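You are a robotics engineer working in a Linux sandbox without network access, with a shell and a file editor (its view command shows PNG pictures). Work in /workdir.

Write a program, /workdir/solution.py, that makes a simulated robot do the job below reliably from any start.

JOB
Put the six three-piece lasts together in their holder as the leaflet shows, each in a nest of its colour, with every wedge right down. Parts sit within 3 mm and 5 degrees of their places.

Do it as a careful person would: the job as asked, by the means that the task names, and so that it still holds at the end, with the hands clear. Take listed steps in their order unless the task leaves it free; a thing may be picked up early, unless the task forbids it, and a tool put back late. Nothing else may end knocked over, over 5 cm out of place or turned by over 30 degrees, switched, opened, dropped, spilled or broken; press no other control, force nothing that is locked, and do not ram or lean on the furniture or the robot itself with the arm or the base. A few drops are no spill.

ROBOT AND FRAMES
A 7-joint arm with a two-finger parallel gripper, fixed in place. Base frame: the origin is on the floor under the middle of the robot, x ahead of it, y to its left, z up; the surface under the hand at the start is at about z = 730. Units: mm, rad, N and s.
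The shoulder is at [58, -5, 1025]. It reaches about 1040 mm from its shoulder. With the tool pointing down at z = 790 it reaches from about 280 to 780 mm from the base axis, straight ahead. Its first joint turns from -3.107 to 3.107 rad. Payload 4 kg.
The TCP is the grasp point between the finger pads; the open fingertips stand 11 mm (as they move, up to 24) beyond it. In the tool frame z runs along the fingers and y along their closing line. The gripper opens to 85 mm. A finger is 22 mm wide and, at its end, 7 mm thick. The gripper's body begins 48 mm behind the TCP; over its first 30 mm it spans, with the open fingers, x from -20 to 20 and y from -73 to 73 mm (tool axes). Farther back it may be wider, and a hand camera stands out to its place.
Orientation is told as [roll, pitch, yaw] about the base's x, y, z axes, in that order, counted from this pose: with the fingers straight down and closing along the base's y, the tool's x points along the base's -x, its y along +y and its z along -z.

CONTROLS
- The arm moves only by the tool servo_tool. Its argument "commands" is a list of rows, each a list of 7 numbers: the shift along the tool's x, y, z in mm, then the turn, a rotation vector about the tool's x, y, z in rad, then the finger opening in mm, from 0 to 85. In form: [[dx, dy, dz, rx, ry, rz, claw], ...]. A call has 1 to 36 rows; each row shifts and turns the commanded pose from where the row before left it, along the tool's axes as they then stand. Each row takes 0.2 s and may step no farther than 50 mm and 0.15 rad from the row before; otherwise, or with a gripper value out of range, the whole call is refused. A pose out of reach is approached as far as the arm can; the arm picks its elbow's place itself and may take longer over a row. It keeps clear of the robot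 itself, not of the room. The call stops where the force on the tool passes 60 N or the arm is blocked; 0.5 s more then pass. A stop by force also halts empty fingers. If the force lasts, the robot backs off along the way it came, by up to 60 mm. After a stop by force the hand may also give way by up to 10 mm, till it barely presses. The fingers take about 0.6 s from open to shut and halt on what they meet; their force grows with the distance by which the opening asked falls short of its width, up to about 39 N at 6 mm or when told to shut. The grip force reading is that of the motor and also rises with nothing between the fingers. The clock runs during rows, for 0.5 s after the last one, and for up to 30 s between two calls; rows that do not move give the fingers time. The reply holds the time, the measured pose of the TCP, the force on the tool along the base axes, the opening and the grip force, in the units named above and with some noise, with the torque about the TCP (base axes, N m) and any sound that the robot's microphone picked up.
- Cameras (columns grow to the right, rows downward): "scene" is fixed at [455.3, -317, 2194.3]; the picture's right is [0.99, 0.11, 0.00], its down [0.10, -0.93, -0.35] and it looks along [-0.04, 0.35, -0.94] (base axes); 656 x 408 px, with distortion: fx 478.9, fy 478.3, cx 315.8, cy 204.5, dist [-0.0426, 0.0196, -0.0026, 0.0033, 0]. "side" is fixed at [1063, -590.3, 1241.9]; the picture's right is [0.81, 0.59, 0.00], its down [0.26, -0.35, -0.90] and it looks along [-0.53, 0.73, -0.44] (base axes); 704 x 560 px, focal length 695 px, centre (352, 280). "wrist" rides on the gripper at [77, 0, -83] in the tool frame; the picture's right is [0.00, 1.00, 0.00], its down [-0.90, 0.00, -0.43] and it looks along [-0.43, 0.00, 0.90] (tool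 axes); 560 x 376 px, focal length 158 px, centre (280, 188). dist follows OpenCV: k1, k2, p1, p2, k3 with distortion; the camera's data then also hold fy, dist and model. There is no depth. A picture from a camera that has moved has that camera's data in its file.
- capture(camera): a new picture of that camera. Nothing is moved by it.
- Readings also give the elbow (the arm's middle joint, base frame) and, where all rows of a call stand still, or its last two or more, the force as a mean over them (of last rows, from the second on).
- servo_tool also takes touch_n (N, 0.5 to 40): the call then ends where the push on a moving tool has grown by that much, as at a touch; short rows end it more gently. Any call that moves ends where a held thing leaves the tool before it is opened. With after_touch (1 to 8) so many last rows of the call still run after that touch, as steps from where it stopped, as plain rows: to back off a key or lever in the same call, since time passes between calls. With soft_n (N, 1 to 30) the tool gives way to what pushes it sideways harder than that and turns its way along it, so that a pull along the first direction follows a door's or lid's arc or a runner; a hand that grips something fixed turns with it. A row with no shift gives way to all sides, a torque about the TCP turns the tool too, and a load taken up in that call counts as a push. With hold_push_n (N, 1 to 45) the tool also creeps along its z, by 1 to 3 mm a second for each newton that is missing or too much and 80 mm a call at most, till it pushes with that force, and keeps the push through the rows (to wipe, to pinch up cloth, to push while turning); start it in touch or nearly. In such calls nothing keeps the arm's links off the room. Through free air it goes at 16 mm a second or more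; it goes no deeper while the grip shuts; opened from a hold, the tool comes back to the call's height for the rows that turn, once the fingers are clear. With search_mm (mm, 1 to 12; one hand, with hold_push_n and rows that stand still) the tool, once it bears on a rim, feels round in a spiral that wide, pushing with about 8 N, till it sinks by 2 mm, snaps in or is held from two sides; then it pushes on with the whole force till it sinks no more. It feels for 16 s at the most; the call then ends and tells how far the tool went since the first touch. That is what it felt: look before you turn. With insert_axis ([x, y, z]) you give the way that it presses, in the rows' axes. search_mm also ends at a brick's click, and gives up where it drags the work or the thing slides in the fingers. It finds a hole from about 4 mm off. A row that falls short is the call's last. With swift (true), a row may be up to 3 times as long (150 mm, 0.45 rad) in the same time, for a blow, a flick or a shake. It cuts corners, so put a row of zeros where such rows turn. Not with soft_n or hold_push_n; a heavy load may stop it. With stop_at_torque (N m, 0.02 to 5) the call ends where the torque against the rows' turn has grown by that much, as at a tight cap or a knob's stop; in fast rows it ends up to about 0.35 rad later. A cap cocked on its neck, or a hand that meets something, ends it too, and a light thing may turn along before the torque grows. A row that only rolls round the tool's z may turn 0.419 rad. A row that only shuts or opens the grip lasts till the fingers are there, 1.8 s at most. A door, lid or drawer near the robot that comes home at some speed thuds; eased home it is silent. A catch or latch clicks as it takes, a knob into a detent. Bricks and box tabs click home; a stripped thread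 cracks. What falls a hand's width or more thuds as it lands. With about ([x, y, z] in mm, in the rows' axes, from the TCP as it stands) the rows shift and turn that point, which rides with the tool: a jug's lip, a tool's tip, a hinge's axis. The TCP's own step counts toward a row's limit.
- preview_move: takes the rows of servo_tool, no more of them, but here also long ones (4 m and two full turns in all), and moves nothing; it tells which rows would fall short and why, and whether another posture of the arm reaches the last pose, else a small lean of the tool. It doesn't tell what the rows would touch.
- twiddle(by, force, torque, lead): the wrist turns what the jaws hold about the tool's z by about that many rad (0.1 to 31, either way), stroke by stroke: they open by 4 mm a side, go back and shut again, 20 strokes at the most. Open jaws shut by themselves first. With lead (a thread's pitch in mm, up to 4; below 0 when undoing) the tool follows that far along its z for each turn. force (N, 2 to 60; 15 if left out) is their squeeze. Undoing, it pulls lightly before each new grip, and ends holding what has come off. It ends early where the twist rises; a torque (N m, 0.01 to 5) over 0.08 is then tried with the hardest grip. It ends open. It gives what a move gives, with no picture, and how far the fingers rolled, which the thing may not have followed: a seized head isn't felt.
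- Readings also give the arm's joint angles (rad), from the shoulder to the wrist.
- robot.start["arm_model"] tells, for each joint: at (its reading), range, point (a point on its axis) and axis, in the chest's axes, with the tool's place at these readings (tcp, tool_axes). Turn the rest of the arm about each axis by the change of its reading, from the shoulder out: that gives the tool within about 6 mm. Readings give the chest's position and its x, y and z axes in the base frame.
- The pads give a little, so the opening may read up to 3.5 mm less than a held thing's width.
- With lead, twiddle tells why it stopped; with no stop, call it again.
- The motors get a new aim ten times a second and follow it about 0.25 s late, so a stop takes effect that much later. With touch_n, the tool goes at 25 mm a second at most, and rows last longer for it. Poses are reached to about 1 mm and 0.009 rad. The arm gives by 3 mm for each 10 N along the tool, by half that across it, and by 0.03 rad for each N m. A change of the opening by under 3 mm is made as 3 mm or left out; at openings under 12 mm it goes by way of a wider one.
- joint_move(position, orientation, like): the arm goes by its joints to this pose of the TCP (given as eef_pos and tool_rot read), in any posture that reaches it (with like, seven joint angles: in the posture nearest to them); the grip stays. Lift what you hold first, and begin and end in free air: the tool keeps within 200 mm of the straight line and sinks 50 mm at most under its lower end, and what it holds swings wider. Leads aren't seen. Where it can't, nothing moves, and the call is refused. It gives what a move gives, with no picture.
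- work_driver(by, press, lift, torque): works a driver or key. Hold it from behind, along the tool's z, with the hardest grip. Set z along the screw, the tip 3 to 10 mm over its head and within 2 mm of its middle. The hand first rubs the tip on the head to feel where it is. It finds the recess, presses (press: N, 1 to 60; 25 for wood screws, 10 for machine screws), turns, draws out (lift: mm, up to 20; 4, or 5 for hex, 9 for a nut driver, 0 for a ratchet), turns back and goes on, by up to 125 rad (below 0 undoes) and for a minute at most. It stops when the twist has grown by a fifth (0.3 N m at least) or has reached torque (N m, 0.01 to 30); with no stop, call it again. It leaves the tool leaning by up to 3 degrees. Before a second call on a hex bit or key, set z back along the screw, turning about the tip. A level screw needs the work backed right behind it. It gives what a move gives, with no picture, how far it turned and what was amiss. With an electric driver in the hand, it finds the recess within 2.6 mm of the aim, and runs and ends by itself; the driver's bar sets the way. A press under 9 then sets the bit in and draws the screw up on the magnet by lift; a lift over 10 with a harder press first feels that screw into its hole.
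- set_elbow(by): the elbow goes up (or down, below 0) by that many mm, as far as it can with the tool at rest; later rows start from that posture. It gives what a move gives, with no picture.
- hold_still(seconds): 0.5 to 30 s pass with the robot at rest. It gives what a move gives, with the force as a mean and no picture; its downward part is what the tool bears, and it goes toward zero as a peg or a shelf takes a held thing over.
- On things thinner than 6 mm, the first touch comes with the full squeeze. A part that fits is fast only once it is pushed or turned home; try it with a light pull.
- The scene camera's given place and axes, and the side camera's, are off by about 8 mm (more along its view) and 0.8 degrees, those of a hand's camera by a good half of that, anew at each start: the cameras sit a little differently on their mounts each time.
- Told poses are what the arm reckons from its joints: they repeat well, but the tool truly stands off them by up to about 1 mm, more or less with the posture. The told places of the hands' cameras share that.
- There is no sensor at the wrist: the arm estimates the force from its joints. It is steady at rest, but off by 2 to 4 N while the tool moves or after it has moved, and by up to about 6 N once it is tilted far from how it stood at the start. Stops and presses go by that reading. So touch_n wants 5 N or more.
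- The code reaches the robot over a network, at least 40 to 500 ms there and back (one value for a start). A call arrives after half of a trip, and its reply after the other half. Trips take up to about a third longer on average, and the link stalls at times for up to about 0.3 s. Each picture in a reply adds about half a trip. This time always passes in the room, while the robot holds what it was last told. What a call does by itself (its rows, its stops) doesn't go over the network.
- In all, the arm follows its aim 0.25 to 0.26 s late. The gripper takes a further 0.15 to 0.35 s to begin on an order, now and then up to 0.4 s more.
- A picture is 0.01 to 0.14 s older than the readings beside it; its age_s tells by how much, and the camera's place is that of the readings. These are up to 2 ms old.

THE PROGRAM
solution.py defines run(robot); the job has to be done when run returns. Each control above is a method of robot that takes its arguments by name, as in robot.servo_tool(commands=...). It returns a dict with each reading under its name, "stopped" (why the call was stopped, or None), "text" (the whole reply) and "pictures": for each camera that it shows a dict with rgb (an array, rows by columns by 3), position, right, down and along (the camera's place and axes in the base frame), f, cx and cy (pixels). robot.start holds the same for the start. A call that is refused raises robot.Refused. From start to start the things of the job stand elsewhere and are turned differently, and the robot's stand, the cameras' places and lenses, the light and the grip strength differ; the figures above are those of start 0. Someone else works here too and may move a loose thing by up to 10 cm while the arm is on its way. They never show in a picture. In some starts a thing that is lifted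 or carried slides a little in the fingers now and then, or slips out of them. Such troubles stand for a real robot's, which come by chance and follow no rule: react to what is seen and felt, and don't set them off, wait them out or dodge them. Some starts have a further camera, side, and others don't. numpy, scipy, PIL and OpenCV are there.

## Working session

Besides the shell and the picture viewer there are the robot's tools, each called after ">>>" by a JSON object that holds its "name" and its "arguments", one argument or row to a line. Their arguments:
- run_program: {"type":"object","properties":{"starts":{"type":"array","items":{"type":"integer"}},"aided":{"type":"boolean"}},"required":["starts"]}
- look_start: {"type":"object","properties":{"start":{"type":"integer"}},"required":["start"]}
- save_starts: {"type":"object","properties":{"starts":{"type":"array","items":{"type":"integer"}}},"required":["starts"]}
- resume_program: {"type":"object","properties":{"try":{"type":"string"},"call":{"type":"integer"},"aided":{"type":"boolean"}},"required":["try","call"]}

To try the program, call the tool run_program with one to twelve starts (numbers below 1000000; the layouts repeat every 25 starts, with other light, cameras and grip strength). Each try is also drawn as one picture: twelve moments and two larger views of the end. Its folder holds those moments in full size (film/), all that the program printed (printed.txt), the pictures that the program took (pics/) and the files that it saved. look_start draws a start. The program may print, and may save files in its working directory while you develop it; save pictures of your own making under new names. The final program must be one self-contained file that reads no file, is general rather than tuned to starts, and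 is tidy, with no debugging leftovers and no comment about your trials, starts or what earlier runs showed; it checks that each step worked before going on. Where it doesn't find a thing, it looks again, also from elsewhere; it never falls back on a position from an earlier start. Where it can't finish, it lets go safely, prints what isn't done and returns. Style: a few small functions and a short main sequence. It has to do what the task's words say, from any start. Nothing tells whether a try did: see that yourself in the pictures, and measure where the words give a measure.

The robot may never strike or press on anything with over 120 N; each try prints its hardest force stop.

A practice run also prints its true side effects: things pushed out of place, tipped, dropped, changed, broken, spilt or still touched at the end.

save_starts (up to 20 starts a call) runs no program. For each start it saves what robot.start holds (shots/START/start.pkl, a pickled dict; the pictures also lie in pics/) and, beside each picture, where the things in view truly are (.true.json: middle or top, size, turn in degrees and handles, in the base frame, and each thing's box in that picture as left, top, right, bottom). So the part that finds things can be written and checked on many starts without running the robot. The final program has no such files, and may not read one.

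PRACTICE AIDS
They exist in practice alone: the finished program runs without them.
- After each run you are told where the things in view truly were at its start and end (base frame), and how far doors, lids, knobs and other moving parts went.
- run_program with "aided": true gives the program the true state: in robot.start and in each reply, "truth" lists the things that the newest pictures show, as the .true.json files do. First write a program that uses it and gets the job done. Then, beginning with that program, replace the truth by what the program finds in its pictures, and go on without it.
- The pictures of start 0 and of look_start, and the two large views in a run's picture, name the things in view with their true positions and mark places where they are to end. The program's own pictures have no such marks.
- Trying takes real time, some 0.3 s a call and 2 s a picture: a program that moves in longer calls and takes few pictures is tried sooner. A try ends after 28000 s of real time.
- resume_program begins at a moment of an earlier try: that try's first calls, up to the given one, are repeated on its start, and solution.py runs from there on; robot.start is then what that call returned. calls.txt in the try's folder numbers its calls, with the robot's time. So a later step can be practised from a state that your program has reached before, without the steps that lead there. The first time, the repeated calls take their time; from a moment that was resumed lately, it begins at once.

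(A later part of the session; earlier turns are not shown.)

```bash
cd /workdir && cat src/60_bench.py src/80_main.py
```

```text
# ---------------------------------------------------------------- keeping track of the bench

def trust(mm, degrees):
    """Weights for a pose that is known to within so much, along and about all axes or each one."""
    return np.diag(np.r_[np.ones(3) / mm, np.full(3, 57.3) / degrees])


class Bench:
    """What is known of the holder and the pieces, and the looks that keep it up to date."""

    def __init__(self, arm):
        self.arm, self.holder, self.pieces = arm, None, []
        self.fillings = Counter()  # how often a piece of each kind was set into each nest
        self.failures = Counter()  # how many moves with each shape went wrong since one was last set in

    def look_at(self, spots, distance=190, roll=0, side=0):
        views = []
        for tool in (viewpoint(spot, distance, roll, side) for spot in spots):
            if tool is not None:
                self.arm.travel(tool)
                views.append(self.arm.look())
        return views

    def calibrate(self, views, holder, reaches):
        """Learns from the rims where the holder stands and how the hand camera truly sits. Gives the match."""
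        weights = np.diag([0, 0, 8, 4e3, 4e3, 0, 1, 1, 0.6, 400, 400, 400])
        self.holder, change, match = fit_holder(views, holder, [], reaches, weights)
        self.arm.mount = self.arm.mount @ change
        return match

    def find_holder(self):
        """Finds the holder, and gives the pictures taken of it."""
        for azimuth in (None, 0, 45, -45):
            self.arm.mount = np.eye(4)
            views = [self.arm.look()] if azimuth is None else self.look_at([turn("z", azimuth) @ [600, 0, HOLDER_Z]], 400)
            score, holder = spot_holder(views[0])
            if score < 0.04:
                continue
            views = self.look_at([holder[:3, 3]], 280)
            holder = spot_holder(views[0])[1]
            for along, roll, side in ((-120, 90, 0), (-120, 0, 30), (0, 0, 30), (0, 0, -30), (120, 0, -30), (120, -90, 0)):
                views += self.look_at([carry(holder, np.array([along, -10.0, 0]))], 190, roll, side)
            if self.calibrate(views, holder, (18, 18, 14, 14, 10, 10, 7, 7, 5, 3, 2, 1.5, 1.5)) > 0.55:
                return views
        raise Trouble("the holder was not found")

    def others(self, piece):
        return [other for other in self.pieces if other is not piece]

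    def planner(self, piece):
        return Planner(self.holder, piece, self.others(piece), self.failures[piece.shape])

    def sight(self, piece, views, reach, weights, pose=None):
        """The piece as the pictures show it, looked for within a reach (mm) of its pose or another."""
        guess = piece if pose is None else Piece(piece.shape, pose)
        return refine(guess, views, self.holder, self.others(piece), np.r_[np.geomspace(reach, 1.5, reach + 1), 1.5], weights)

    def anchor(self, view):
        """Moves a view's camera and tool to where the rims show them to be."""
        seen = fit_holder([view], self.holder, self.pieces, (3, 2, 1.5, 1.5), trust(0.7, 0.2))[0]
        view.camera, view.tool = (self.holder @ inv(seen) @ pose for pose in (view.camera, view.tool))
        return view

    def take_stock(self, views):
        """Follows the known pieces in fresh pictures, drops those that are gone, and adds new ones."""
        views, wedges = [self.anchor(view) for view in views], [self.wedge_in(nest) for nest in range(6)]
        wedged = self.wedged_pieces()
        for piece in list(self.pieces):
            showing = good_views(views, piece.middle)
            if len(showing) >= 3 and piece not in wedges:
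                seen = self.sight(piece, showing, 4, trust(3, 3))
                NOTE("lost", piece.shape.name, seen.match, piece.middle) if seen.match < 0.43 else 0
                piece.pose, piece.match = seen.pose, seen.match
                if seen.match < (0.3 if piece in wedged else 0.43):
                    self.pieces.remove(piece)
        fresh = find_pieces(views, self.holder, self.pieces)
        NOTE("new", len(self.pieces), [(p.shape.name, p.match, p.middle, p.pose[2, 2]) for p in fresh]) if self.pieces and fresh else 0
        self.pieces += fresh
        for nest in range(6):
            self.seek_wedge(views, nest)

    def seek_wedge(self, views, nest):
        """Looks afresh for a wedge between a toe and a heel, where only its height is open."""
        shape, place, known = shape_for("wedge", nest), nest_pose(self.holder, nest), self.wedge_in(nest)
        missing = shape in FULL_SET - self.counts() and self.occupant("heel", nest) and not self.blockers("wedge", nest)
        showing = good_views(views, carry(place, UP * 50))
        if len(showing) >= 3 and (known or missing):
            self.pieces = self.others(known)
            guesses = (Piece(shape, raised(place, height)) for height in range(0, 50, 6))
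            best = max((self.sight(guess, showing, 4, trust((1, 1, 5), 1)) for guess in guesses), key=lambda piece: piece.match)
            NOTE("seek", nest, best.match, best.pose[2, 3] - place[2, 3])
            if best.match > (0.3 if self.fillings["wedge", nest] else 0.42):
                self.pieces.append(best)

    def inspect(self, spot):
        """Takes stock of what stands round a spot."""
        axes = turn("z", bearing(spot) + 25 * (self.failures.total() % 3 - 1))
        offsets = np.array([(60, 80, 0), (-30, 90, 0), (-30, -90, 0), (60, -80, 0)])
        self.take_stock(self.look_at(np.r_[spot[:2], HOLDER_Z] + offsets @ axes.T))

    def survey(self, shift=0, of_holder=None):
        """Takes stock of the whole bench, with a closer look at whatever is in doubt.
        Together with pictures of the empty holder, the new ones make the calibration finer."""
        along = np.linspace(540, -540, 9) + shift
        spots = [(u, v, 0) for k, v in enumerate((50, -90, -230)) for u in along[::(-1) ** k]]
        views = self.look_at(carry(self.holder, np.array(spots)))
        if of_holder:
            self.calibrate(of_holder + views, self.holder, (4, 3, 3, 2, 2, 1.5, 1.5))
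        self.take_stock(views)
        surplus = self.counts() - FULL_SET
        for piece in [piece for piece in self.loose() if piece.match < 0.55 or piece.shape in surplus]:
            if piece in self.pieces:
                self.pieces.remove(piece)
                self.inspect(piece.middle)

    def review(self):
        """Takes stock of the holder."""
        spots = [(u, v, 0) for k, v in enumerate((70, -50)) for u in np.linspace(-260, 260, 5)[::(-1) ** k]]
        self.take_stock(self.look_at(carry(self.holder, np.array(spots))))

    def counts(self):
        return Counter(piece.shape for piece in self.pieces)

    def stranger(self, view, spot):
        """Whether the picture shows paint near a spot that no known piece or rim accounts for."""
        known = view.hand | view.cover([piece.outer for piece in self.pieces], 5)
        near = view.cover([np.r_[spot[:2], HOLDER_Z] + turn("z", np.arange(0, 360, 30)[:, None])[:, :, 0] * 100])
        on_bench = view.cover([carry(self.holder, corners((-570, -280, -24), (570, 130, -24)))])
        paint = (view.paint.max(0) > 0.6) & near & on_bench & ~known
        size = int(12 * view.f / (view.camera[2, 3] - HOLDER_Z))
        return cv2.erode(paint.astype("u1"), np.ones((size, size), "u1"), borderValue=0).sum() > 20

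    def offset(self, piece, nest):
        return piece.middle - carry(nest_pose(self.holder, nest), piece.shape.middle)

    def misfit(self, piece, nest):
        """How far a piece is from its place in a nest, as a share of the 3 mm and 5 degrees allowed."""
        place = nest_pose(self.holder, nest)
        if piece is self.wedge_in(nest):
            return (piece.pose - place)[2, 3] / 3
        return max(norm(self.offset(piece, nest)) / 3, degrees_between(piece.pose, place) / 5)

    def strays(self, allowed):
        """The toes and heels, with their nests, that stand so many mm off their places, seen from above."""
        return [(piece, nest) for nest in range(6) for piece in self.mates(nest) if norm(self.offset(piece, nest)[:2]) > allowed]

    def mates(self, nest):
        """The toe and the heel that stand in a nest, however well."""
        return [piece for kind in KINDS[:2] if (piece := self.occupant(kind, nest, 3))]

    def wedge_in(self, nest):
        """The wedge that stands in a nest, right down or not."""
        place = nest_pose(self.holder, nest)
        return next((piece for piece in self.pieces if piece.shape is shape_for("wedge", nest) and piece.pose[2, 2] > 0.99
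                     and norm((piece.pose - place)[:2, 3]) < 5 and piece.pose[2, 3] < place[2, 3] + 48), None)

    def wedged(self, nest):
        return self.wedge_in(nest) is not None or self.fillings["wedge", nest] > 0

    def wedged_pieces(self):
        return [piece for nest in range(6) if self.wedged(nest) for piece in self.mates(nest)]

    def occupant(self, kind, nest, slack=None):
        """The piece that sits in a place. One that was set in repeatedly may use up more of what is
        allowed, and one beside a wedge is not to be taken out again."""
        slack = slack or (3 if kind != "wedge" and self.wedged(nest) else min(0.65 + 0.1 * self.fillings[kind, nest], 0.95))
        fitting = (piece for piece in self.pieces if piece.shape is shape_for(kind, nest))
        return next((piece for piece in fitting if self.misfit(piece, nest) < slack), None)

    def vacancies(self, kinds):
        return [place for place in product(kinds, range(6)) if self.occupant(*place) is None]

    def loose(self):
        seated = [self.occupant(*place) for place in product(KINDS, range(6))]
        return [piece for piece in self.pieces if piece not in seated]

    def blockers(self, kind, nest):
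        """The pieces on a nest, but for its own toe and heel where they are not what is to be set in."""
        mates = [mate for mate in self.mates(nest) if mate.shape.kind != kind]
        local = inv(self.holder @ frame(((nest - 2.5) * PITCH, 0, 0)))
        return [piece for piece in self.pieces if piece not in mates
                and (np.abs(carry(local, piece.outer)[:, :2]) < (45, 75)).all(1).any()]


# ---------------------------------------------------------------- the job

def next_move(bench, kinds):
    """The best move toward filling the next places: straight in, by way of a free spot, or making room."""
    vacancies, loose = bench.vacancies(kinds), bench.loose()
    blockers = {nest: bench.blockers(kind, nest) for kind, nest in vacancies if kind == vacancies[0][0]}
    wanted = [(piece, nest) for nest, piece in product(blockers, loose) if piece.shape is shape_for(vacancies[0][0], nest)]
    ready = [(piece, nest) for piece, nest in wanted if set(blockers[nest]) <= {piece}]
    ways = [(*way, piece, nest) for piece, nest in ready if (way := bench.planner(piece).into_nest(piece.pose, nest))]
    if ways:
        _, grasp, piece, nest = min(ways, key=lambda way: way[0] + 2 * bench.failures[way[2].shape])
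        return Move(bench, piece, grasp, nest_pose(bench.holder, nest), nest)
    neighbours = sorted(((norm(other.middle - piece.middle), other) for piece, _ in ready for other in loose
                         if other is not piece), key=lambda pair: pair[0])
    in_the_way = sorted(sum(blockers.values(), []), key=lambda piece: -piece.outer[:, 2].max())
    in_the_way += [other for distance, other in neighbours if distance < 140]
    for piece, nest in ready + [(piece, None) for piece in dict.fromkeys(in_the_way)]:
        way = bench.planner(piece).via_free_spot(nest)
        if way:
            return Move(bench, piece, *way)
    return None


def fill(bench, kinds):
    """Moves pieces till a look over the holder shows all those of some kinds in their places."""
    searches = 0
    for _ in range(45):
        if not bench.vacancies(kinds):
            bench.review()
            NOTE("review", [(p.match, bench.misfit(p, n)) for k, n in product(kinds, range(6)) for p in [bench.occupant(k, n, 5)] if p])
            if not bench.vacancies(kinds):
                return
        move = None if FULL_SET - bench.counts() and searches == 0 else next_move(bench, kinds)
        if move:
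            move.run()
        elif searches < 4:
            searches += 1
            bench.survey(shift=35 * (-1) ** searches)
        else:
            raise Trouble("a piece cannot be found or taken")
    raise Trouble("too many moves have failed")


def true_up(bench):
    """Slides back the toes and heels that the wedges have pushed nearly as far as is allowed."""
    for allowed in (2.2, 2.5, 2.8):
        strays = bench.strays(allowed)
        if not strays:
            return
        for piece, nest in strays:
            way = bench.planner(piece).into_nest(piece.pose, nest)
            NOTE("stray", piece.shape.name, nest, bench.offset(piece, nest) @ bench.holder[:3, :3], bool(way))
            if way:
                Move(bench, piece, way[1], nest_pose(bench.holder, nest), nest).run()
        fill(bench, KINDS)
    if bench.strays(3):
        raise Trouble("a piece stays off its place")


def run(robot):
    bench = Bench(Arm(robot))
    try:
        bench.arm.unwind()
        bench.survey(of_holder=bench.find_holder())
        for count in (1, 2, 3):
            fill(bench, KINDS[:count])
        true_up(bench)
        print("All six lasts are in their nests.")
    except (Trouble, robot.Refused) as trouble:
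        places = bench.vacancies(KINDS) + [(piece.shape.kind, nest) for piece, nest in bench.strays(3)]
        undone = [f"{shape_for(kind, nest).name} in nest {nest + 1}" for kind, nest in dict.fromkeys(places)]
        print(f"Stopped, as {trouble}. Not done: {', '.join(undone)}.")
    bench.arm.travel(within_reach(raised(bench.arm.aim, 80)))
```

```bash
cd /workdir && cat src/30_view.py src/35_find.py
```

```text
# ---------------------------------------------------------------- pictures

TINTS = np.array([(-0.7, 1, -0.3), (0.3, 0.7, -1), (-0.7, -0.3, 1)], "f4")  # of the log colours
LEVELS = (0, 40, 120, 190, 225, 250)  # of the green channel, or of the blue one for blue
LEAST_TINT = ((0.36, 0.28, 0.34, 0.35, 0.23, 0.15), (0.6, 0.62, 0.72, 0.62, 0.42, 0.29), (0.22, 0.15, 0.24, 0.24, 0.17, 0.1))


def tints_of(rgb):
    return np.log(rgb + np.float32(10)) @ TINTS.T


def paint_of(rgb):
    """For each colour and pixel, how sure it is (0 to 1) that the pixel shows that paint. Highlights are paler."""
    least = np.stack([np.interp(rgb[..., channel], LEVELS, row) for channel, row in zip((1, 1, 2), LEAST_TINT)], -1)
    hue_fits = (rgb + [4, 0, 0])[..., [1, 0, 2]] >= rgb.max(-1, keepdims=True)
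    return np.moveaxis(np.clip(2 * tints_of(rgb) / least - 1.5, 0, 1) * hue_fits, 2, 0).astype("f4", "C")


class View:
    """A picture with the pose of its camera (x right, y down, z ahead)."""

    def __init__(self, picture, mount=np.eye(4)):
        axes = np.stack([picture["right"], picture["down"], picture["along"]], 1)
        self.told = frame(picture["position"], Rotation.from_matrix(axes).as_matrix())
        self.camera = self.told @ mount
        self.rgb = np.ascontiguousarray(picture["rgb"], "u1")
        self.f, self.middle = picture["f"], np.array([picture["cx"], picture["cy"]]) - 0.5
        self.paint = paint_of(cv2.GaussianBlur(self.rgb.astype("f4"), (0, 0), 0.6))
        self.tool, self.claw = None, None

    def pixels(self, local):
        return local[..., :2] / np.maximum(local[..., 2:], 1) * self.f + self.middle

    def project(self, points):
        return self.pixels(carry(inv(self.camera), points))

    def cover(self, solids, margin=0):
        """A mask of the convex solids, each given by its points."""
        mask = np.zeros(self.rgb.shape[:2], "u1")
        for points in solids:
            local = carry(inv(self.camera), points)
            local = local[local[:, 2] > 8]
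            if len(local) > 2:
                cv2.fillConvexPoly(mask, cv2.convexHull(np.round(self.pixels(local)).astype("i4")), 1)
        return cv2.dilate(mask, np.ones((2 * margin + 1,) * 2, "u1")) > 0

    @cached_property
    def hand(self):
        """A mask of the fingers, their links and the palm."""
        pad, finger, knuckle = (corners(*box) for box in hand_boxes(self.claw)[:3])
        link = np.r_[knuckle, corners((-20, 4, -76), (20, 74, -70))]
        solids = [solid * [1, side, 1] for solid in (pad, finger, link) for side in (1, -1)]
        return self.cover([carry(self.tool, solid) for solid in solids + [corners((-38, -38, -66), (30, 38, -57))]], 2)

    def bodies(self):
        """Like paint, but the bright places that a patch of paint bends round count as its highlights."""
        hulls = np.zeros(self.paint.shape, "u1")
        for paint, hull in zip(self.paint, hulls):
            patches = cv2.morphologyEx((paint > 0.5).astype("u1"), cv2.MORPH_OPEN, np.ones((5, 5), "u1"))
            for patch in cv2.findContours(patches, cv2.RETR_EXTERNAL, cv2.CHAIN_APPROX_SIMPLE)[0]:
                cv2.fillConvexPoly(hull, cv2.convexHull(patch), 1)
        pale = (self.rgb.min(2) > 140) & (self.paint.max(0) < 0.9)
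        return np.maximum(self.paint, hulls * pale * np.float32(0.9))

    def slopes(self, local, normals):
        """How far image points move along their normals for each mm that they move in the camera's frame."""
        return np.c_[normals, -(normals * local[:, :2]).sum(1) / local[:, 2]] * self.f / local[:, 2:]


def look_up(image, pixels, outside=0):
    i, j = np.moveaxis(np.round(pixels).astype(int), -1, 0)
    inside = (i > 2) & (j > 2) & (i < image.shape[1] - 3) & (j < image.shape[0] - 3)
    return np.where(inside, image[j * inside, i * inside], outside)


def profiles(images, pixels, normals, steps):
    """Each image's values across an edge: one row for each pixel, one column for each step."""
    across = pixels[:, None] + normals[:, None] * steps[:, None]
    along = (normals[:, ::-1] * [0.8, -0.8])[:, None]
    places = np.vstack([across - along, across, across + along], dtype="f4")
    samples = (cv2.remap(image, places, None, cv2.INTER_LINEAR, borderMode=cv2.BORDER_REPLICATE) for image in images)
    return [sample.reshape(3, -1, *sample.shape[1:]).mean(0, "f4") for sample in samples]


def find_edges(view, pixels, normals, outline, colour, reach):
    """How far (px) from each pixel an edge is seen within its reach, and how sure that is."""
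    rows, reach = np.arange(len(pixels)), np.maximum(reach, 1.5)[:, None]
    span = np.ceil(reach.max()) + 2
    steps = np.arange(-span, span + 0.1, 0.5)
    rgb, paint = profiles((view.rgb, view.paint[colour]), pixels, normals, steps)
    logs, steps = np.log(rgb + 10), steps[4:-4]
    contrast = norm(logs[:, 2:-6] - logs[:, 6:-2], axis=2)
    contrast = np.clip((contrast - 0.06) / (contrast + 0.2), 0, 1)
    leaves_paint = np.clip(paint[:, :-8] - paint[:, 8:], 0, 1)
    leaves_glare = np.clip(rgb[:, :-8].min(2) - np.maximum(rgb[:, 8:].min(2), 160), 0, 30) / 50
    strength = contrast * np.where(outline[:, None], 0.2 + np.maximum(leaves_paint, leaves_glare), 0.6)
    best = (strength * np.exp(-(steps / reach) ** 2) * (np.abs(steps) <= reach)).argmax(1)
    change = unit((rgb[:, 8:] - rgb[:, :-8])[rows, best])
    slope = np.einsum("ijk,ik->ij", rgb[:, 5:-3] - rgb[:, 3:-5], change)
    peak = np.where(np.abs(steps - steps[best, None]) <= 1, slope, -np.inf).argmax(1)
    mass = np.maximum(slope - 0.3 * slope[rows, peak, None], 0) * (np.abs(steps - steps[peak, None]) <= 1) + 1e-9
    return mass @ steps / mass.sum(1), np.minimum(2 * strength[rows, best], 1)


class Fit:
    """Gathers what the edges of a thing say about its shift and its turn about a point, and about the camera's."""

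    def __init__(self, about, reach):
        self.about, self.reach, self.rows, self.misses = about, reach, [], []
        self.found, self.shown = np.zeros(2), np.zeros(2)  # px of creases and of outline

    def add(self, view, contour, colour, hidden):
        """Adds the contour's points that are not hidden, by themselves or by the hand."""
        clear = ~look_up(view.hand, view.pixels(contour[0]), True)
        local, normals, outline, length = (a[clear & ~hidden] for a in contour)
        if len(local) == 0:
            return
        slopes = view.slopes(local, normals)
        miss, sure = find_edges(view, view.pixels(local), normals, outline, colour, self.reach * norm(slopes, axis=1))
        pull, lever = slopes @ view.camera[:3, :3].T, carry(view.camera, local) - self.about
        off = miss / np.maximum(norm(slopes, axis=1), 1)
        weight = np.sqrt(sure * length / 3 / (1 + (off / (0.3 * self.reach)) ** 2))
        self.rows.append(np.c_[pull, cross(lever, pull), -slopes, -cross(local, slopes)] * weight[:, None])
        self.misses.append(miss * weight)
        self.found += np.bincount(outline, sure * length * np.exp(-off ** 2), 2)
        self.shown += np.bincount(outline, length, 2)

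    def step(self, trust, moved):
        """The next step. The rows of trust weigh all that has been moved against the edges."""
        count = len(moved)
        rows = np.vstack([np.diag(np.resize([0.2, 0.2, 0.2, 4, 4, 4], count)), trust] + [r[:, :count] for r in self.rows])
        return np.linalg.solve(rows.T @ rows, rows.T @ np.concatenate([0 * moved, -trust @ moved] + self.misses))

    @property
    def match(self):
        return self.found @ (0.5, 1) / max(self.shown @ (0.5, 1), 30)


def rim_contour(view, holder, nest):
    """Both edges of a rim where they are seen steeply, in the form of Shape.contour."""
    line, tangents = rim_line(nest)
    local, tangents = carry(inv(view.camera) @ holder, line), tangents @ holder[:3, :3].T @ view.camera[:3, :3]
    keep = (unit(local) @ view.camera[2, :3] < -0.6) & (local[:, 2] > 30)
    local, tangents = np.r_[local[keep], local[keep]], np.r_[tangents[keep], -tangents[keep]]
    aside = unit(cross(tangents, local))
    return local + RIM_RADIUS * aside, unit(aside[:, :2]), np.ones(len(local), bool), np.full(len(local), 3.0)


def fit_holder(views, holder, pieces, reaches, trust):
    """Fits the holder's pose to the rims in pictures. If trust has twelve columns, the cameras are
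    moved on their mount as well. Gives the holder, the change of the mount and the match."""
    masks = [view.cover([piece.outer for piece in pieces], 1) for view in views]
    cameras, moved = [view.camera for view in views], np.zeros(trust.shape[1])
    for reach in reaches:
        fit = Fit(holder[:3, 3], reach)
        for (view, mask), nest in product(zip(views, masks), range(6)):
            contour = rim_contour(view, holder, nest)
            fit.add(view, contour, nest // 2, look_up(mask, view.pixels(contour[0]), True))
        step = fit.step(trust, moved)
        holder, moved = nudge(step[:6], fit.about) @ holder, moved + step
        mount = nudge(np.r_[moved, np.zeros(6)][6:12])
        for view, camera in zip(views, cameras):
            view.camera = camera @ mount
    return holder, mount, fit.match


# ---------------------------------------------------------------- finding the pieces

def entry(rays, planes):
    """How many of its lengths each ray from the origin runs till it enters a convex solid."""
    slopes = rays @ planes[:, :3].T + 1e-12
    crossings = -planes[:, 3] / slopes
    near, far = np.where(slopes < 0, crossings, 0).max(1), np.where(slopes > 0, crossings, np.inf).min(1)
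    return np.where(near < far, near, np.inf)


def contour_among(view, piece, holder, others):
    """A piece's contour, and which of its points are hidden by other pieces or run along a rim of its colour.
    Where the same paint lies beyond the outline, that counts as a crease."""
    local, normals, outline, length = piece.shape.contour(inv(view.camera) @ piece.pose, view.f)
    rays, aside = local / local[:, 2:], np.c_[normals, 0 * length] * 2.5 / view.f
    seat = inv(holder) @ view.camera
    toward = (rays + aside) @ seat[:3, :3].T
    on_plate = seat[:3, 3] + toward * (RIM_Z - seat[2, 3]) / np.minimum(toward[:, 2:], -0.01)
    hidden = outline & (rim_points(piece.shape.colour).query(on_plate)[0] < 5.5)
    middles = np.array([other.middle for other in [piece] + others]) - view.camera[:3, 3]
    for other, apart in zip(others, norm(cross(middles[1:], unit(middles[0])), axis=1)):
        if apart < 110:
            planes = other.shape.planes @ inv(other.pose) @ view.camera
            inner, outer = entry(rays - aside, planes), entry(rays + aside, planes)
            hidden |= np.minimum(inner, outer) < local[:, 2] + 3
            outline &= np.isinf(outer) | (other.shape.colour != piece.shape.colour)
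    return (local, normals, outline, length), hidden


def good_views(views, spot, count=6):
    near = [view for view in views if norm(spot - view.camera[:3, 3]) < 330
            and carry(inv(view.camera), spot)[2] > 50 and not look_up(view.hand, view.project(spot), True)]
    return sorted(near, key=lambda view: norm(spot - view.camera[:3, 3]))[:count]


def refine(piece, views, holder, others, reaches, trust=np.zeros((0, 6))):
    """The piece, moved to where its edges meet those in the pictures. The rows of trust weigh
    shifts and turns (about its middle) away from where it was thought to be."""
    piece, moved = Piece(piece.shape, piece.pose), np.zeros(6)
    others = [other for other in others if norm(other.middle - piece.middle) < 220]
    for reach in reaches:
        fit = Fit(piece.middle, reach)
        for view in views:
            contour, hidden = contour_among(view, piece, holder, others)
            fit.add(view, contour, piece.shape.colour, hidden)
        step = fit.step(trust, moved)
        piece.pose, piece.match, moved = nudge(step, fit.about) @ piece.pose, fit.match, moved + step
    return piece


CELL, GRID_LOW, GRID_CELLS = 4.0, np.array([-680.0, -380.0, -46.0]), (340, 150, 42)


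def carve(views, holder, known, glare):
    """For each colour and cell over the bench, how well the pictures agree that there is such paint,
    other than that of the known pieces. Pixels brighter than the glare hardly speak against it."""
    cells = np.moveaxis(np.indices(GRID_CELLS, "f4"), 0, -1) * CELL + GRID_LOW.astype("f4")
    room = (cells[..., 2] > floor_z(cells[:, :, :1]) + 2) & (cells[..., 2] < 80) & (np.abs(cells[..., 1] + 75) < 225)
    room &= np.abs(cells[..., 0]) < 600
    points = carry(holder, cells[room]).astype("f4")
    ayes, votes = np.zeros((2, len(points), 3), "f4")
    for view in views:
        near = np.flatnonzero(norm(points - view.camera[:3, 3].astype("f4"), axis=1) < 330)
        pixels = view.project(points[near])
        clear = ~look_up(view.hand | view.cover([piece.outer for piece in known], 1), pixels, True)
        i, j = np.round(pixels[clear]).astype(int).T
        paint = view.bodies()[:, j, i].T
        bare = np.maximum(1 - paint.sum(1), 0) * np.where(view.rgb[j, i].max(1) > glare, 0.05, 1)
        ayes[near[clear]] += paint
        votes[near[clear]] += paint + bare[:, None]  # other paint may merely stand in front
    solid = np.zeros((3, *GRID_CELLS), "f4")
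    solid[:, room] = (np.clip((ayes / np.maximum(votes, 2.6 if glare > 255 else 1.8) - 0.6) / 0.3, 0, 1)).T
    return solid


def cell_of(points):
    return np.round((points - GRID_LOW) / CELL).astype(int)


def wipe(solid, outer):
    """Takes a convex body, given by its points in the holder's frame, out of the carved cells."""
    low, high = np.maximum(cell_of(outer.min(0)) - 3, 0), np.minimum(cell_of(outer.max(0)) + 4, GRID_CELLS)
    cells = np.indices(np.maximum(high - low, 0)).reshape(3, -1).T + low
    planes = ConvexHull(outer).equations
    solid[tuple(cells[((cells * CELL + GRID_LOW) @ planes[:, :3].T + planes[:, 3]).max(1) < 7].T)] = 0


@cache
def postures(shape):
    """Sets of axes for a shape: standing, lying on each side that it can lie on, and leaning anyhow."""
    yaws = turn("z", np.arange(0, 360, 10)[:, None])
    tilts = [(tilt, spin) for tilt in range(20, 181, 20)
             for spin in np.linspace(0, 360, 1 + int(17 * np.sin(np.radians(tilt))), endpoint=False)]
    return ([yaws], [yaws @ shape.resting(down)[:3, :3] for down in shape.sides],
            [turn("ZXZ", [(yaw, *tilt) for tilt in tilts for yaw in range(0, 360, 20)])])


def rough_poses(solid, spot, shape, all_axes, count):
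    """The poses (holder's frame) near a spot at which the shape fills the carved cells best."""
    every = len(shape.skin) // 160
    skin, normals = shape.skin[::every] - shape.middle, shape.skin_normals[::every]
    probes, weights = np.r_[skin - 2 * normals, skin + 6 * normals], np.repeat([1, -1], len(skin)) / len(skin)
    shifts = np.array(list(product(range(-16, 17, 4), range(-16, 17, 4), [0]))) + np.r_[spot[:2], 0]
    shifts[:, 2] = floor_z(shifts)
    strides = np.array([GRID_CELLS[1] * GRID_CELLS[2], GRID_CELLS[2], 1])
    bases, rated = cell_of(shifts) @ strides, []
    for axes in all_axes:
        lift = -UP * ((shape.outer - shape.middle) @ axes[2]).min()
        offsets = np.round((probes @ axes.T + lift) / CELL).astype(int) @ strides
        scores = solid.take(bases[:, None] + offsets, mode="clip") @ weights
        rated.append((scores.max(), frame(shifts[scores.argmax()] + lift - axes @ shape.middle, axes)))
    chosen = []
    for score, pose in sorted(rated, key=lambda pair: -pair[0]):
        if len(chosen) < count and all(np.trace(pose[:3, :3].T @ other[:3, :3]) < 2.55 for _, other in chosen):
            chosen.append((score, pose))
    return chosen


def identify(solid, spot, colour, views, holder, others):
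    """The piece that best explains the paint at a spot, without sinking into what it lies on."""
    def fitted(guess, views, reaches):
        piece = refine(guess, views, holder, others, reaches)
        outer = carry(inv(holder), piece.outer)
        piece.match -= 0.04 * max(0, (floor_z(outer, -5) - outer[:, 2]).max() - 3)
        return piece

    views, tried = good_views(views, carry(holder, spot)), []
    for stage, (each, most) in enumerate(((2, 8), (2, 24), (8, 20))):
        guesses = [(score, Piece(shape, holder @ pose)) for shape in (shape_of(name, colour) for name in NAMES)
                   for axes in postures(shape)[stage] for score, pose in rough_poses(solid, spot, shape, axes, each)]
        guesses.sort(key=lambda pair: -pair[0])
        fits = [fitted(guess, views[:4], (10, 8, 7, 5, 4, 3)) for _, guess in guesses[:most]]
        tried += [fitted(fit, views, (5, 4, 3, 2, 1.5, 1.5)) for fit in sorted(fits, key=lambda fit: -fit.match)[:most // 4 + 1]]
        best = max(tried, key=lambda piece: piece.match)
        if best.match > 0.65:
            break
    return best


def find_pieces(views, holder, known):
    """The pieces that the pictures show besides the known ones. Missing ones are then sought in fainter traces."""
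    found = []
    for glare, least_density, least_match in ((np.inf, 0.33, 0.45), (180, 0.15, 0.5)):
        missing = {shape.colour for shape in FULL_SET - Counter(piece.shape for piece in known + found)}
        for colour, solid in enumerate(carve(views, holder, known + found, glare)):
            for _ in range(10 if glare > 255 else 4 * (colour in missing)):
                density = ndimage.gaussian_filter(solid, 3, truncate=2.5)
                if density.max() < least_density:
                    break
                spot = np.array(np.unravel_index(density.argmax(), GRID_CELLS)) * CELL + GRID_LOW
                piece = identify(solid, spot, colour, views, holder, known + found)
                wipe(solid, spot + corners([-9] * 3, [9] * 3))
                if piece.match > least_match:
                    found.append(piece)
                    wipe(solid, carry(inv(holder), piece.outer))
    return found
```

```bash
cd /workdir && cat src/40_arm.py src/70_hands.py
```

```text
# ---------------------------------------------------------------- the arm

DOWN = np.diag([-1.0, 1.0, -1.0])
SHOULDER, UPPER_ARM, FOREARM, HAND = np.array([60.0, 0.0, 1025.0]), 421.0, 314.0, 310.0
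STRETCH, OPEN = 722.0, 85.0
CAMERA = frame((77, 0, -83), turn("YZ", [-25.5, 90]))  # in the tool's frame
HOME = frame((450, 0, 1050), turn("z", 180) @ DOWN)
CLEAR_Z = HOLDER_Z + 88  # nothing on the bench stands higher


def fingertip(claw):
    """How far the fingertips stand beyond the TCP."""
    return 11 + 53 * (np.sqrt(1 - ((claw / 2 - 4.9) / 57.15) ** 2) - 0.753)


def hand_boxes(claw):
    """Low and high corners in the tool's frame: pads, fingers, knuckles, linkage, palm, body and cameras."""
    tip, half = fingertip(claw), claw / 2
    finger = np.array([[(-11, half, tip - 25), (11, half + 8, tip)], [(-11, half, tip - 40), (11, half + 14, tip - 25)],
                       [(-20, half, -70), (20, half + 30, tip - 40)]])
    other = np.sort(finger * [1, -1, 1], 1)
    return np.r_[finger, other, [[(-20, -half, -70), (20, half, -48)], [(-20, -74, -100), (20, 74, min(-48, tip - 68))],
                                 [(-55, -38, -125), (98, 38, -85)], [(-40, -46, -172), (78, 46, -125)],
                                 [(-46, -46, -350), (46, 46, -172)]]]


@cache
def hand_corners(claw):
    return np.vstack([corners(*box) for box in hand_boxes(claw)])


def wrist(tool):
    return tool[..., :3, 3] - HAND * tool[..., :3, 2] - SHOULDER


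def posture(tool):
    """The joint angles at which the arm holds the tool so, with its elbow up."""
    x, y, z = wrist(tool)
    q1 = np.arctan2(y, x)
    q4 = np.arccos(np.clip((x * x + y * y + z * z - UPPER_ARM ** 2 - FOREARM ** 2) / (2 * UPPER_ARM * FOREARM), -1, 1))
    q2 = np.arctan2(np.hypot(x, y), z) - np.arctan2(FOREARM * np.sin(q4), UPPER_ARM + FOREARM * np.cos(q4))
    rest = Rotation.from_euler("ZY", [q1, q2 + q4]).as_matrix().T @ tool[:3, :3]
    q5, q6 = -np.arctan2(rest[1, 2], rest[0, 2]), np.arccos(np.clip(rest[2, 2], -1, 1))
    return np.array([q1, q2, 0, q4, q5, q6, np.arctan2(rest[2, 1], rest[2, 0])])


def reachable(tool):
    if not 290 < norm(wrist(tool)) < STRETCH or norm(wrist(tool)[:2]) < 190:
        return False
    q = posture(tool)
    return abs(q[4]) < 1.7 and 0.35 < q[5] < 1.9 and abs(q[6]) < 2.85


def within_reach(tool):
    """The tool, moved toward or away from the arm's axis if its wrist would be too far or too near."""
    out, height = wrist(tool) * [1, 1, 0], wrist(tool)[2]
    near, far = (np.sqrt(max(r * r - height * height, 190 ** 2)) for r in (290, STRETCH + 3))
    return frame(unit(out) * np.clip(norm(out), near, far) - out) @ tool


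def upright(tool):
    return nudge(np.r_[0, 0, 0, swing(tool[:3, 2], -UP)], tool[:3, 3]) @ tool


def glide(start, goal, count, extra_turn=0.0):
    """Poses on the straight way to a goal; the tool leans and rolls about its axis evenly."""
    step = np.r_[goal[:3, 3] - start[:3, 3], swing(start[:3, 2], goal[:3, 2])]
    roll = bearing((inv(nudge(step) @ start) @ goal)[:, 0]) + extra_turn
    return [nudge(share * step, start[:3, 3]) @ start @ frame(axes=turn("z", share * roll))
            for share in np.arange(1, count + 1) / count]


def line(start, goal, step, extra_turn=0.0):
    angle = degrees_between(start, goal)
    count = max(norm(goal[:3, 3] - start[:3, 3]) / step, angle / 7, (abs(extra_turn) - angle) / 6.5, 1)
    return glide(start, goal, int(np.ceil(count)), extra_turn)


def viewpoint(target, distance, roll=0.0, side=0.0):
    """A tool pose in reach from which the hand camera sees the target well clear of the fingers."""
    for lean in (0, -10, 10, -20, 20, 30, -30, 40, 50, 60, 70):
        axes = turn("ZYX", [bearing(target - SHOULDER), -lean, side]) @ turn("z", 180 + roll) @ DOWN
        tool = frame(target - axes @ [70, 0, distance - 83], axes)
        tool = raised(tool, max(0, CLEAR_Z - lowest(tool, OPEN)))
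        if reachable(tool):
            return tool
    return None


def lowest(tool, claw, load=np.zeros((0, 3))):
    return carry(tool, np.r_[hand_corners(round(claw)), load])[:, 2].min()


class Arm:
    """Moves the robot, and keeps track of the pose that it was last told to take."""

    def __init__(self, robot):
        self.robot, self.claw, self.mount = robot, OPEN, np.eye(4)
        self.aim = View(robot.start["pictures"]["wrist"]).told @ inv(CAMERA)
        self.bias = self.aim[:3, 3] - robot.start["eef_pos"]  # of the readings, against the camera's places
        self.read(robot.start)

    def read(self, reply):
        self.tool = frame(reply["eef_pos"] + self.bias, Rotation.from_euler("xyz", reply["tool_rot"]).as_matrix() @ DOWN)
        self.joints, self.width = np.array(reply["joint angles"]), reply["gripper_width"]
        self.force, self.stopped = np.array(reply["force"]), reply["stopped"]

    def look(self):
        view = View(self.robot.capture(camera="wrist")["pictures"]["wrist"], self.mount)
        view.tool, view.claw = view.told @ inv(CAMERA), self.width
        self.bias, self.tool = self.bias + (view.tool - self.tool)[:3, 3] / 8, view.tool
        return view

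    def follow(self, poses, **options):
        """Runs through the poses; tells whether it came to the end without a stop."""
        poses = [pose for start, goal in zip([self.aim] + poses, poses) for pose in line(start, goal, 48)]
        for first in range(0, len(poses), 36):
            rows, aim = [], self.aim
            for pose in poses[first:first + 36]:
                step, aim = inv(aim) @ pose, pose
                rows.append([*step[:3, 3], *Rotation.from_matrix(step[:3, :3]).as_rotvec(), self.claw])
            reply = self.robot.servo_tool(commands=np.array(rows).tolist(), **options)
            if "left the tool" in str(reply["stopped"]):  # the fingers need a moment to shut on nothing
                reply = {**self.robot.hold_still(seconds=1.5), "stopped": reply["stopped"]}
            self.read(reply)
            gap, load = norm((self.tool - aim)[:3, 3]), norm(self.force)
            if self.stopped or gap > 4 + 1.5 * load or degrees_between(self.tool, aim) > 2 + load / 4:
                NOTE("stop", self.stopped, (self.tool - aim)[:3, 3], degrees_between(self.tool, aim), self.force, self.joints) if not options or not self.stopped else 0
                self.aim = self.tool
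                return False
            self.aim = glide(aim, self.tool, 4)[0] if gap < 2.5 or load < 3 else aim
        return True

    def move(self, goal, step=40.0, **options):
        return self.follow(line(self.aim, goal, step), **options)

    def grip(self, claw):
        self.claw = float(np.clip(claw, 0, OPEN))
        self.follow([self.aim])

    def way_to(self, goal, load, extra_turn=0.0):
        """Poses that lead up, over everything on the bench, and down to the goal. The tool makes
        wide turns upright, so that it never comes into line with the forearm."""
        def clear(pose):
            return raised(pose, max(0, CLEAR_Z - lowest(pose, self.width, load)))

        top, above = clear(self.aim), clear(goal)
        way = line(top, above, 36)
        if extra_turn or degrees_between(top, above) > 35 or (len(way) > 2 and min(posture(pose)[5] for pose in way) < 0.5):
            first, last = (within_reach(clear(upright(pose))) for pose in (top, above))
            way = line(top, first, 36) + line(first, last, 36, extra_turn) + line(last, above, 36)
        way = [within_reach(clear(pose)) for pose in way]
        if top[2, 3] > self.aim[2, 3] + 1:
            way = line(self.aim, top, 40) + [top] + way
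        if above[2, 3] > goal[2, 3] + 1:
            way += [above] + line(above, goal, 25)
        rolls = np.unwrap([self.joints[6]] + [posture(pose)[6] for pose in way])
        turns = round((rolls[-1] - posture(goal)[6]) / (2 * np.pi))  # the last joint cannot go all round
        return self.way_to(goal, load, 360.0 * turns) if turns and not extra_turn else way + [goal]

    def unwind(self):
        """Takes the plain posture, elbow up and high over the bench, if there is a way."""
        home = frame(axes=turn("z", bearing(self.aim[:, 3]))) @ HOME
        NOTE("unwind", self.joints)
        self.follow([raised(self.aim, np.clip(1000 - self.aim[2, 3], 0, 100)), frame(home[:3, 3], self.aim[:3, :3])])
        with suppress(self.robot.Refused):
            angles = Rotation.from_matrix(home[:3, :3] @ DOWN).as_euler("xyz")
            self.read(self.robot.joint_move(position=home[:3, 3].tolist(), orientation=angles.tolist(), like=posture(home).tolist()))
            self.aim = self.tool

    def travel(self, goal, load=np.zeros((0, 3))):
        """Tells whether the goal was reached. If the arm is or gets wound up, it starts afresh."""
        if abs(self.joints[2]) > 0.9 and self.joints[1] > 0.3:
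            self.read(self.robot.set_elbow(by=150))
            NOTE("elbow", self.joints)
        if abs(self.joints[2]) < 1.2 and self.joints[5] > 0:
            arrived = self.follow(self.way_to(goal, load))
            if arrived or self.stopped:
                return arrived
        self.unwind()
        return self.follow(self.way_to(goal, load))



# ---------------------------------------------------------------- moving a piece

class Move:
    """Takes one piece by a grasp and sets it down at a target, checking each step."""

    def __init__(self, bench, piece, grasp, target, nest=None):
        self.bench, self.arm, self.piece, self.grasp = bench, bench.arm, piece, grasp
        self.origin, self.target, self.nest = piece.pose, target, nest
        self.held = None  # the piece's pose in the tool's frame
        self.drift = np.eye(4)  # the motion from what the rims show to what the arm reckons
        self.wary = bench.failures[piece.shape] < 3  # where looking again has not cleared things up, the hand feels its way

    def run(self):
        NOTE(">>", self.piece.shape.name, "nest", self.nest, self.piece.middle, "lean", lean_of(self.origin @ self.grasp.tool), lean_of(self.target @ self.grasp.tool), self.target[:2, 3], "up", self.origin[2, 2], self.target[2, 2], "c", self.grasp.cost)
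        try:
            self.take()
            if self.nest is not None and self.piece.shape.kind == "wedge":
                self.push_home(self.target if self.piece is self.bench.wedge_in(self.nest) else self.let_in())
                self.let_go()
            else:
                self.set_down()
                self.let_go()
                self.confirm()
            if self.nest is not None:
                self.bench.fillings[self.piece.shape.kind, self.nest] += 1
                self.bench.failures[self.piece.shape] = 0
        except (Trouble, self.arm.robot.Refused) as trouble:
            print(f"The {self.piece.shape.name} was not moved as planned: {trouble}.")
            NOTE("!!", str(trouble))
            self.bench.failures[self.piece.shape] += 1
            self.recover()

    def take(self):
        arm, piece, grasp = self.arm, self.piece, self.grasp
        tool, arm.claw = piece.pose @ grasp.tool, grasp.opening
        rise = piece.outer[:, 2].max() + 22 - lowest(tool, grasp.opening)
        if not arm.travel(backed_off(tool, rise)):
            raise Trouble("the way to it was blocked")
        view = arm.look()
        seen = self.bench.sight(piece, [view], 4, trust(0.8, 0.5))
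        NOTE("pre", seen.match, seen.middle - piece.middle, degrees_between(seen.pose, piece.pose), self.bench.stranger(view, piece.middle))
        doubtful = seen.match < 0.4 or self.bench.stranger(view, piece.middle)
        if seen.match < 0.25 or norm(seen.middle - piece.middle) > 4 or (self.wary and doubtful):
            raise Trouble("things are not where they were")
        self.origin, tool = seen.pose, seen.pose @ grasp.tool
        arm.move(backed_off(tool, rise - 8))
        if not arm.move(tool, 10, touch_n=12):
            raise Trouble("the fingers met something")
        arm.grip(0)
        self.held = inv(arm.tool) @ seen.pose
        self.held[1, 3] = inv(grasp.tool)[1, 3]
        NOTE("grip", arm.width, grasp.width, arm.force)
        if not -8 < arm.width - grasp.width < 4:
            self.let_go()
            raise Trouble("the grip missed")

    def check_grip(self):
        if self.arm.width < 0.6 * self.grasp.width:
            raise Trouble("it slipped")

    def check_hold(self, view):
        """Finds how the piece now sits in the fingers."""
        self.check_grip()
        guess = Piece(self.piece.shape, view.tool @ self.held)
        seen = self.bench.sight(self.piece, [view], 6, trust(1.5, 2), guess.pose)
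        NOTE("hold", seen.match, (seen.middle - guess.middle) @ view.tool[:3, :3], Rotation.from_matrix(inv(view.tool)[:3, :3] @ seen.pose[:3, :3] @ self.held[:3, :3].T).as_rotvec(degrees=True), self.arm.width)
        if seen.match < 0.6:
            slides = (frame((x, 0, z), turn("y", angle)) for x, z, angle in product((-7, 0, 7), (0, 7, 14), (-24, -12, 0, 12, 24)))
            slid = max((self.bench.sight(self.piece, [view], 6, trust(3, 4), view.tool @ slide @ self.held) for slide in slides),
                       key=lambda piece: piece.match)
            NOTE("slid", slid.match, (slid.middle - guess.middle) @ view.tool[:3, :3], degrees_between(slid.pose, guess.pose))
            seen = slid if slid.match > seen.match + 0.07 else seen
        if seen.match < 0.45:
            raise Trouble("it sits askew in the fingers")
        self.held, self.piece.pose = inv(view.tool) @ seen.pose, seen.pose

    def tool_for(self, pose, height=0):
        return self.drift @ raised(pose, height) @ inv(self.held)

    def carry_to(self, pose, height):
        """Carries the piece to a height over a pose, and takes a look there."""
        arrived = self.arm.travel(self.tool_for(pose, height), carry(self.held, self.piece.shape.outer))
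        self.piece.pose = self.arm.tool @ self.held
        self.check_grip()
        if not arrived:
            raise Trouble("the way was blocked")
        return self.arm.look()

    def bring(self, height):
        """Brings the piece to a height over its target."""
        self.arm.move(raised(self.arm.aim, 35), 12)
        self.check_hold(self.arm.look())
        view = self.carry_to(self.target, CLEAR_Z - self.target[2, 3])
        self.check_hold(view)
        if self.wary and self.bench.stranger(view, self.target[:3, 3]):
            raise Trouble("something is in its way")
        view = self.carry_to(self.target, height) if self.target[2, 3] + height < CLEAR_Z else view
        told = view.tool
        self.check_hold(self.bench.anchor(view))
        NOTE("anchor", (told @ inv(view.tool) @ self.target)[:3, 3] - self.target[:3, 3], degrees_between(told, view.tool))
        self.drift = told @ inv(view.tool)

    def lower(self, pose, height, step, **options):
        """Lowers the piece toward a height over a pose. Gives the height that it has reached."""
        self.arm.move(self.tool_for(pose, height), step, **options)
        self.piece.pose = inv(self.drift) @ self.arm.tool @ self.held
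        NOTE("low", height, (inv(pose) @ self.piece.pose)[:3, 3], (inv(self.target) @ self.piece.pose)[:2, 3], degrees_between(pose, self.piece.pose), bool(self.arm.stopped), self.arm.force)
        self.check_grip()
        return self.piece.pose[2, 3] - pose[2, 3]

    def set_down(self):
        """Sets a toe a little ahead and a heel a little back, so that the wedge binds only when it is nearly down.
        Beside a wedge, they are only slid into place."""
        seat = self.target @ frame((0, 0.9 if self.piece.shape.kind == "toe" else -0.5, 0))
        if self.piece in self.bench.wedged_pieces():
            self.lower(seat, 0, 0.5)
        else:
            self.bring(22)
            self.arm.move(self.tool_for(seat, 7), 8)
            self.lower(seat, -3, 1.2, touch_n=6)
        self.piece.pose = self.target

    def let_in(self):
        """Lets the wedge's tongues into the grooves of the toe and the heel. Gives the pose at which it is home."""
        top = HEIGHT * SIZES[self.piece.shape.colour]
        toe, heel = self.bench.mates(self.nest)
        between = glide(toe.pose, heel.pose, 2)[0]
        home = frame((*between[:2, 3], self.target[2, 3]), turn("z", bearing(between[:, 0])))
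        self.bring(top + 14)
        self.arm.move(self.tool_for(home, top + 4), 6)
        if self.lower(home, top - 16, 1.5, touch_n=10) > top - 6:
            self.arm.move(self.tool_for(home, top + 14), 4)
            raise Trouble("it missed the grooves")
        return home

    def push_home(self, home):
        """Pushes the wedge, which fits snugly, harder and harder till it is down and sinks no more.
        What the arm gives way sideways is made up for. Easing off, it draws the wedge to the middle of the nest."""
        aim, height = home, (self.piece.pose - home)[2, 3]
        for goal in np.r_[np.arange(height - 8, 0, -8), np.arange(-4, -50, -4)]:
            before, height = height, self.lower(aim, goal, 4)
            aim = frame((self.tool_for(home) - self.arm.tool)[:3, 3] * [0.7, 0.7, 0]) @ aim
            if (goal < -10 and height < 2 and before - height < 0.5) or self.arm.force[2] > 42:
                break
        self.lower(self.target @ frame((0, 0.5, 0)), height - 0.5, 5)
        self.piece.pose = raised(self.target, height * (height > 1))

    def let_go(self):
        self.held, opening = None, max(self.grasp.opening, self.arm.width + 8)
        self.arm.grip(min(self.arm.width + 14, opening) if standing(self.origin) else opening)
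        self.arm.move(backed_off(self.arm.aim, 55), 15)

    def confirm(self):
        """Checks that the piece stands where it was set down. One that was turned over is looked for afresh."""
        if not standing(self.origin):
            self.bench.pieces.remove(self.piece)
            self.bench.inspect(self.piece.middle)
            return
        view = self.bench.anchor(self.arm.look())
        seen = self.bench.sight(self.piece, [view], 3, trust((2, 2, 0.3), (0.5, 0.5, 3)))
        NOTE("conf", seen.match, (seen.middle - self.piece.middle) @ self.target[:3, :3], degrees_between(seen.pose, self.piece.pose))
        if seen.match < 0.4:
            raise Trouble("it is not seen where it was set down")
        self.piece.pose = seen.pose

    def recover(self):
        """Puts back what is still held, which may now hang lower, and takes stock wherever the piece may be."""
        spots = [self.piece.middle]
        if self.held is not None and self.arm.width > 5:
            back, load = self.tool_for(self.origin, -5), carry(self.held, self.piece.shape.outer)
            if norm((back - self.arm.aim)[:2, 3]) > 5:
                self.arm.travel(raised(back, 60), np.r_[load, load + [0, 0, 45]])
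            self.arm.move(back, 2, touch_n=6)
            self.piece.pose = self.arm.tool @ self.held
            spots.insert(0, self.piece.middle)
            self.let_go()
        elif self.held is not None or (self.bench.failures[self.piece.shape] % 2 == 0 and self.piece not in self.bench.wedged_pieces()):
            self.bench.pieces.remove(self.piece)
        for spot in spots:
            self.bench.inspect(spot)
```

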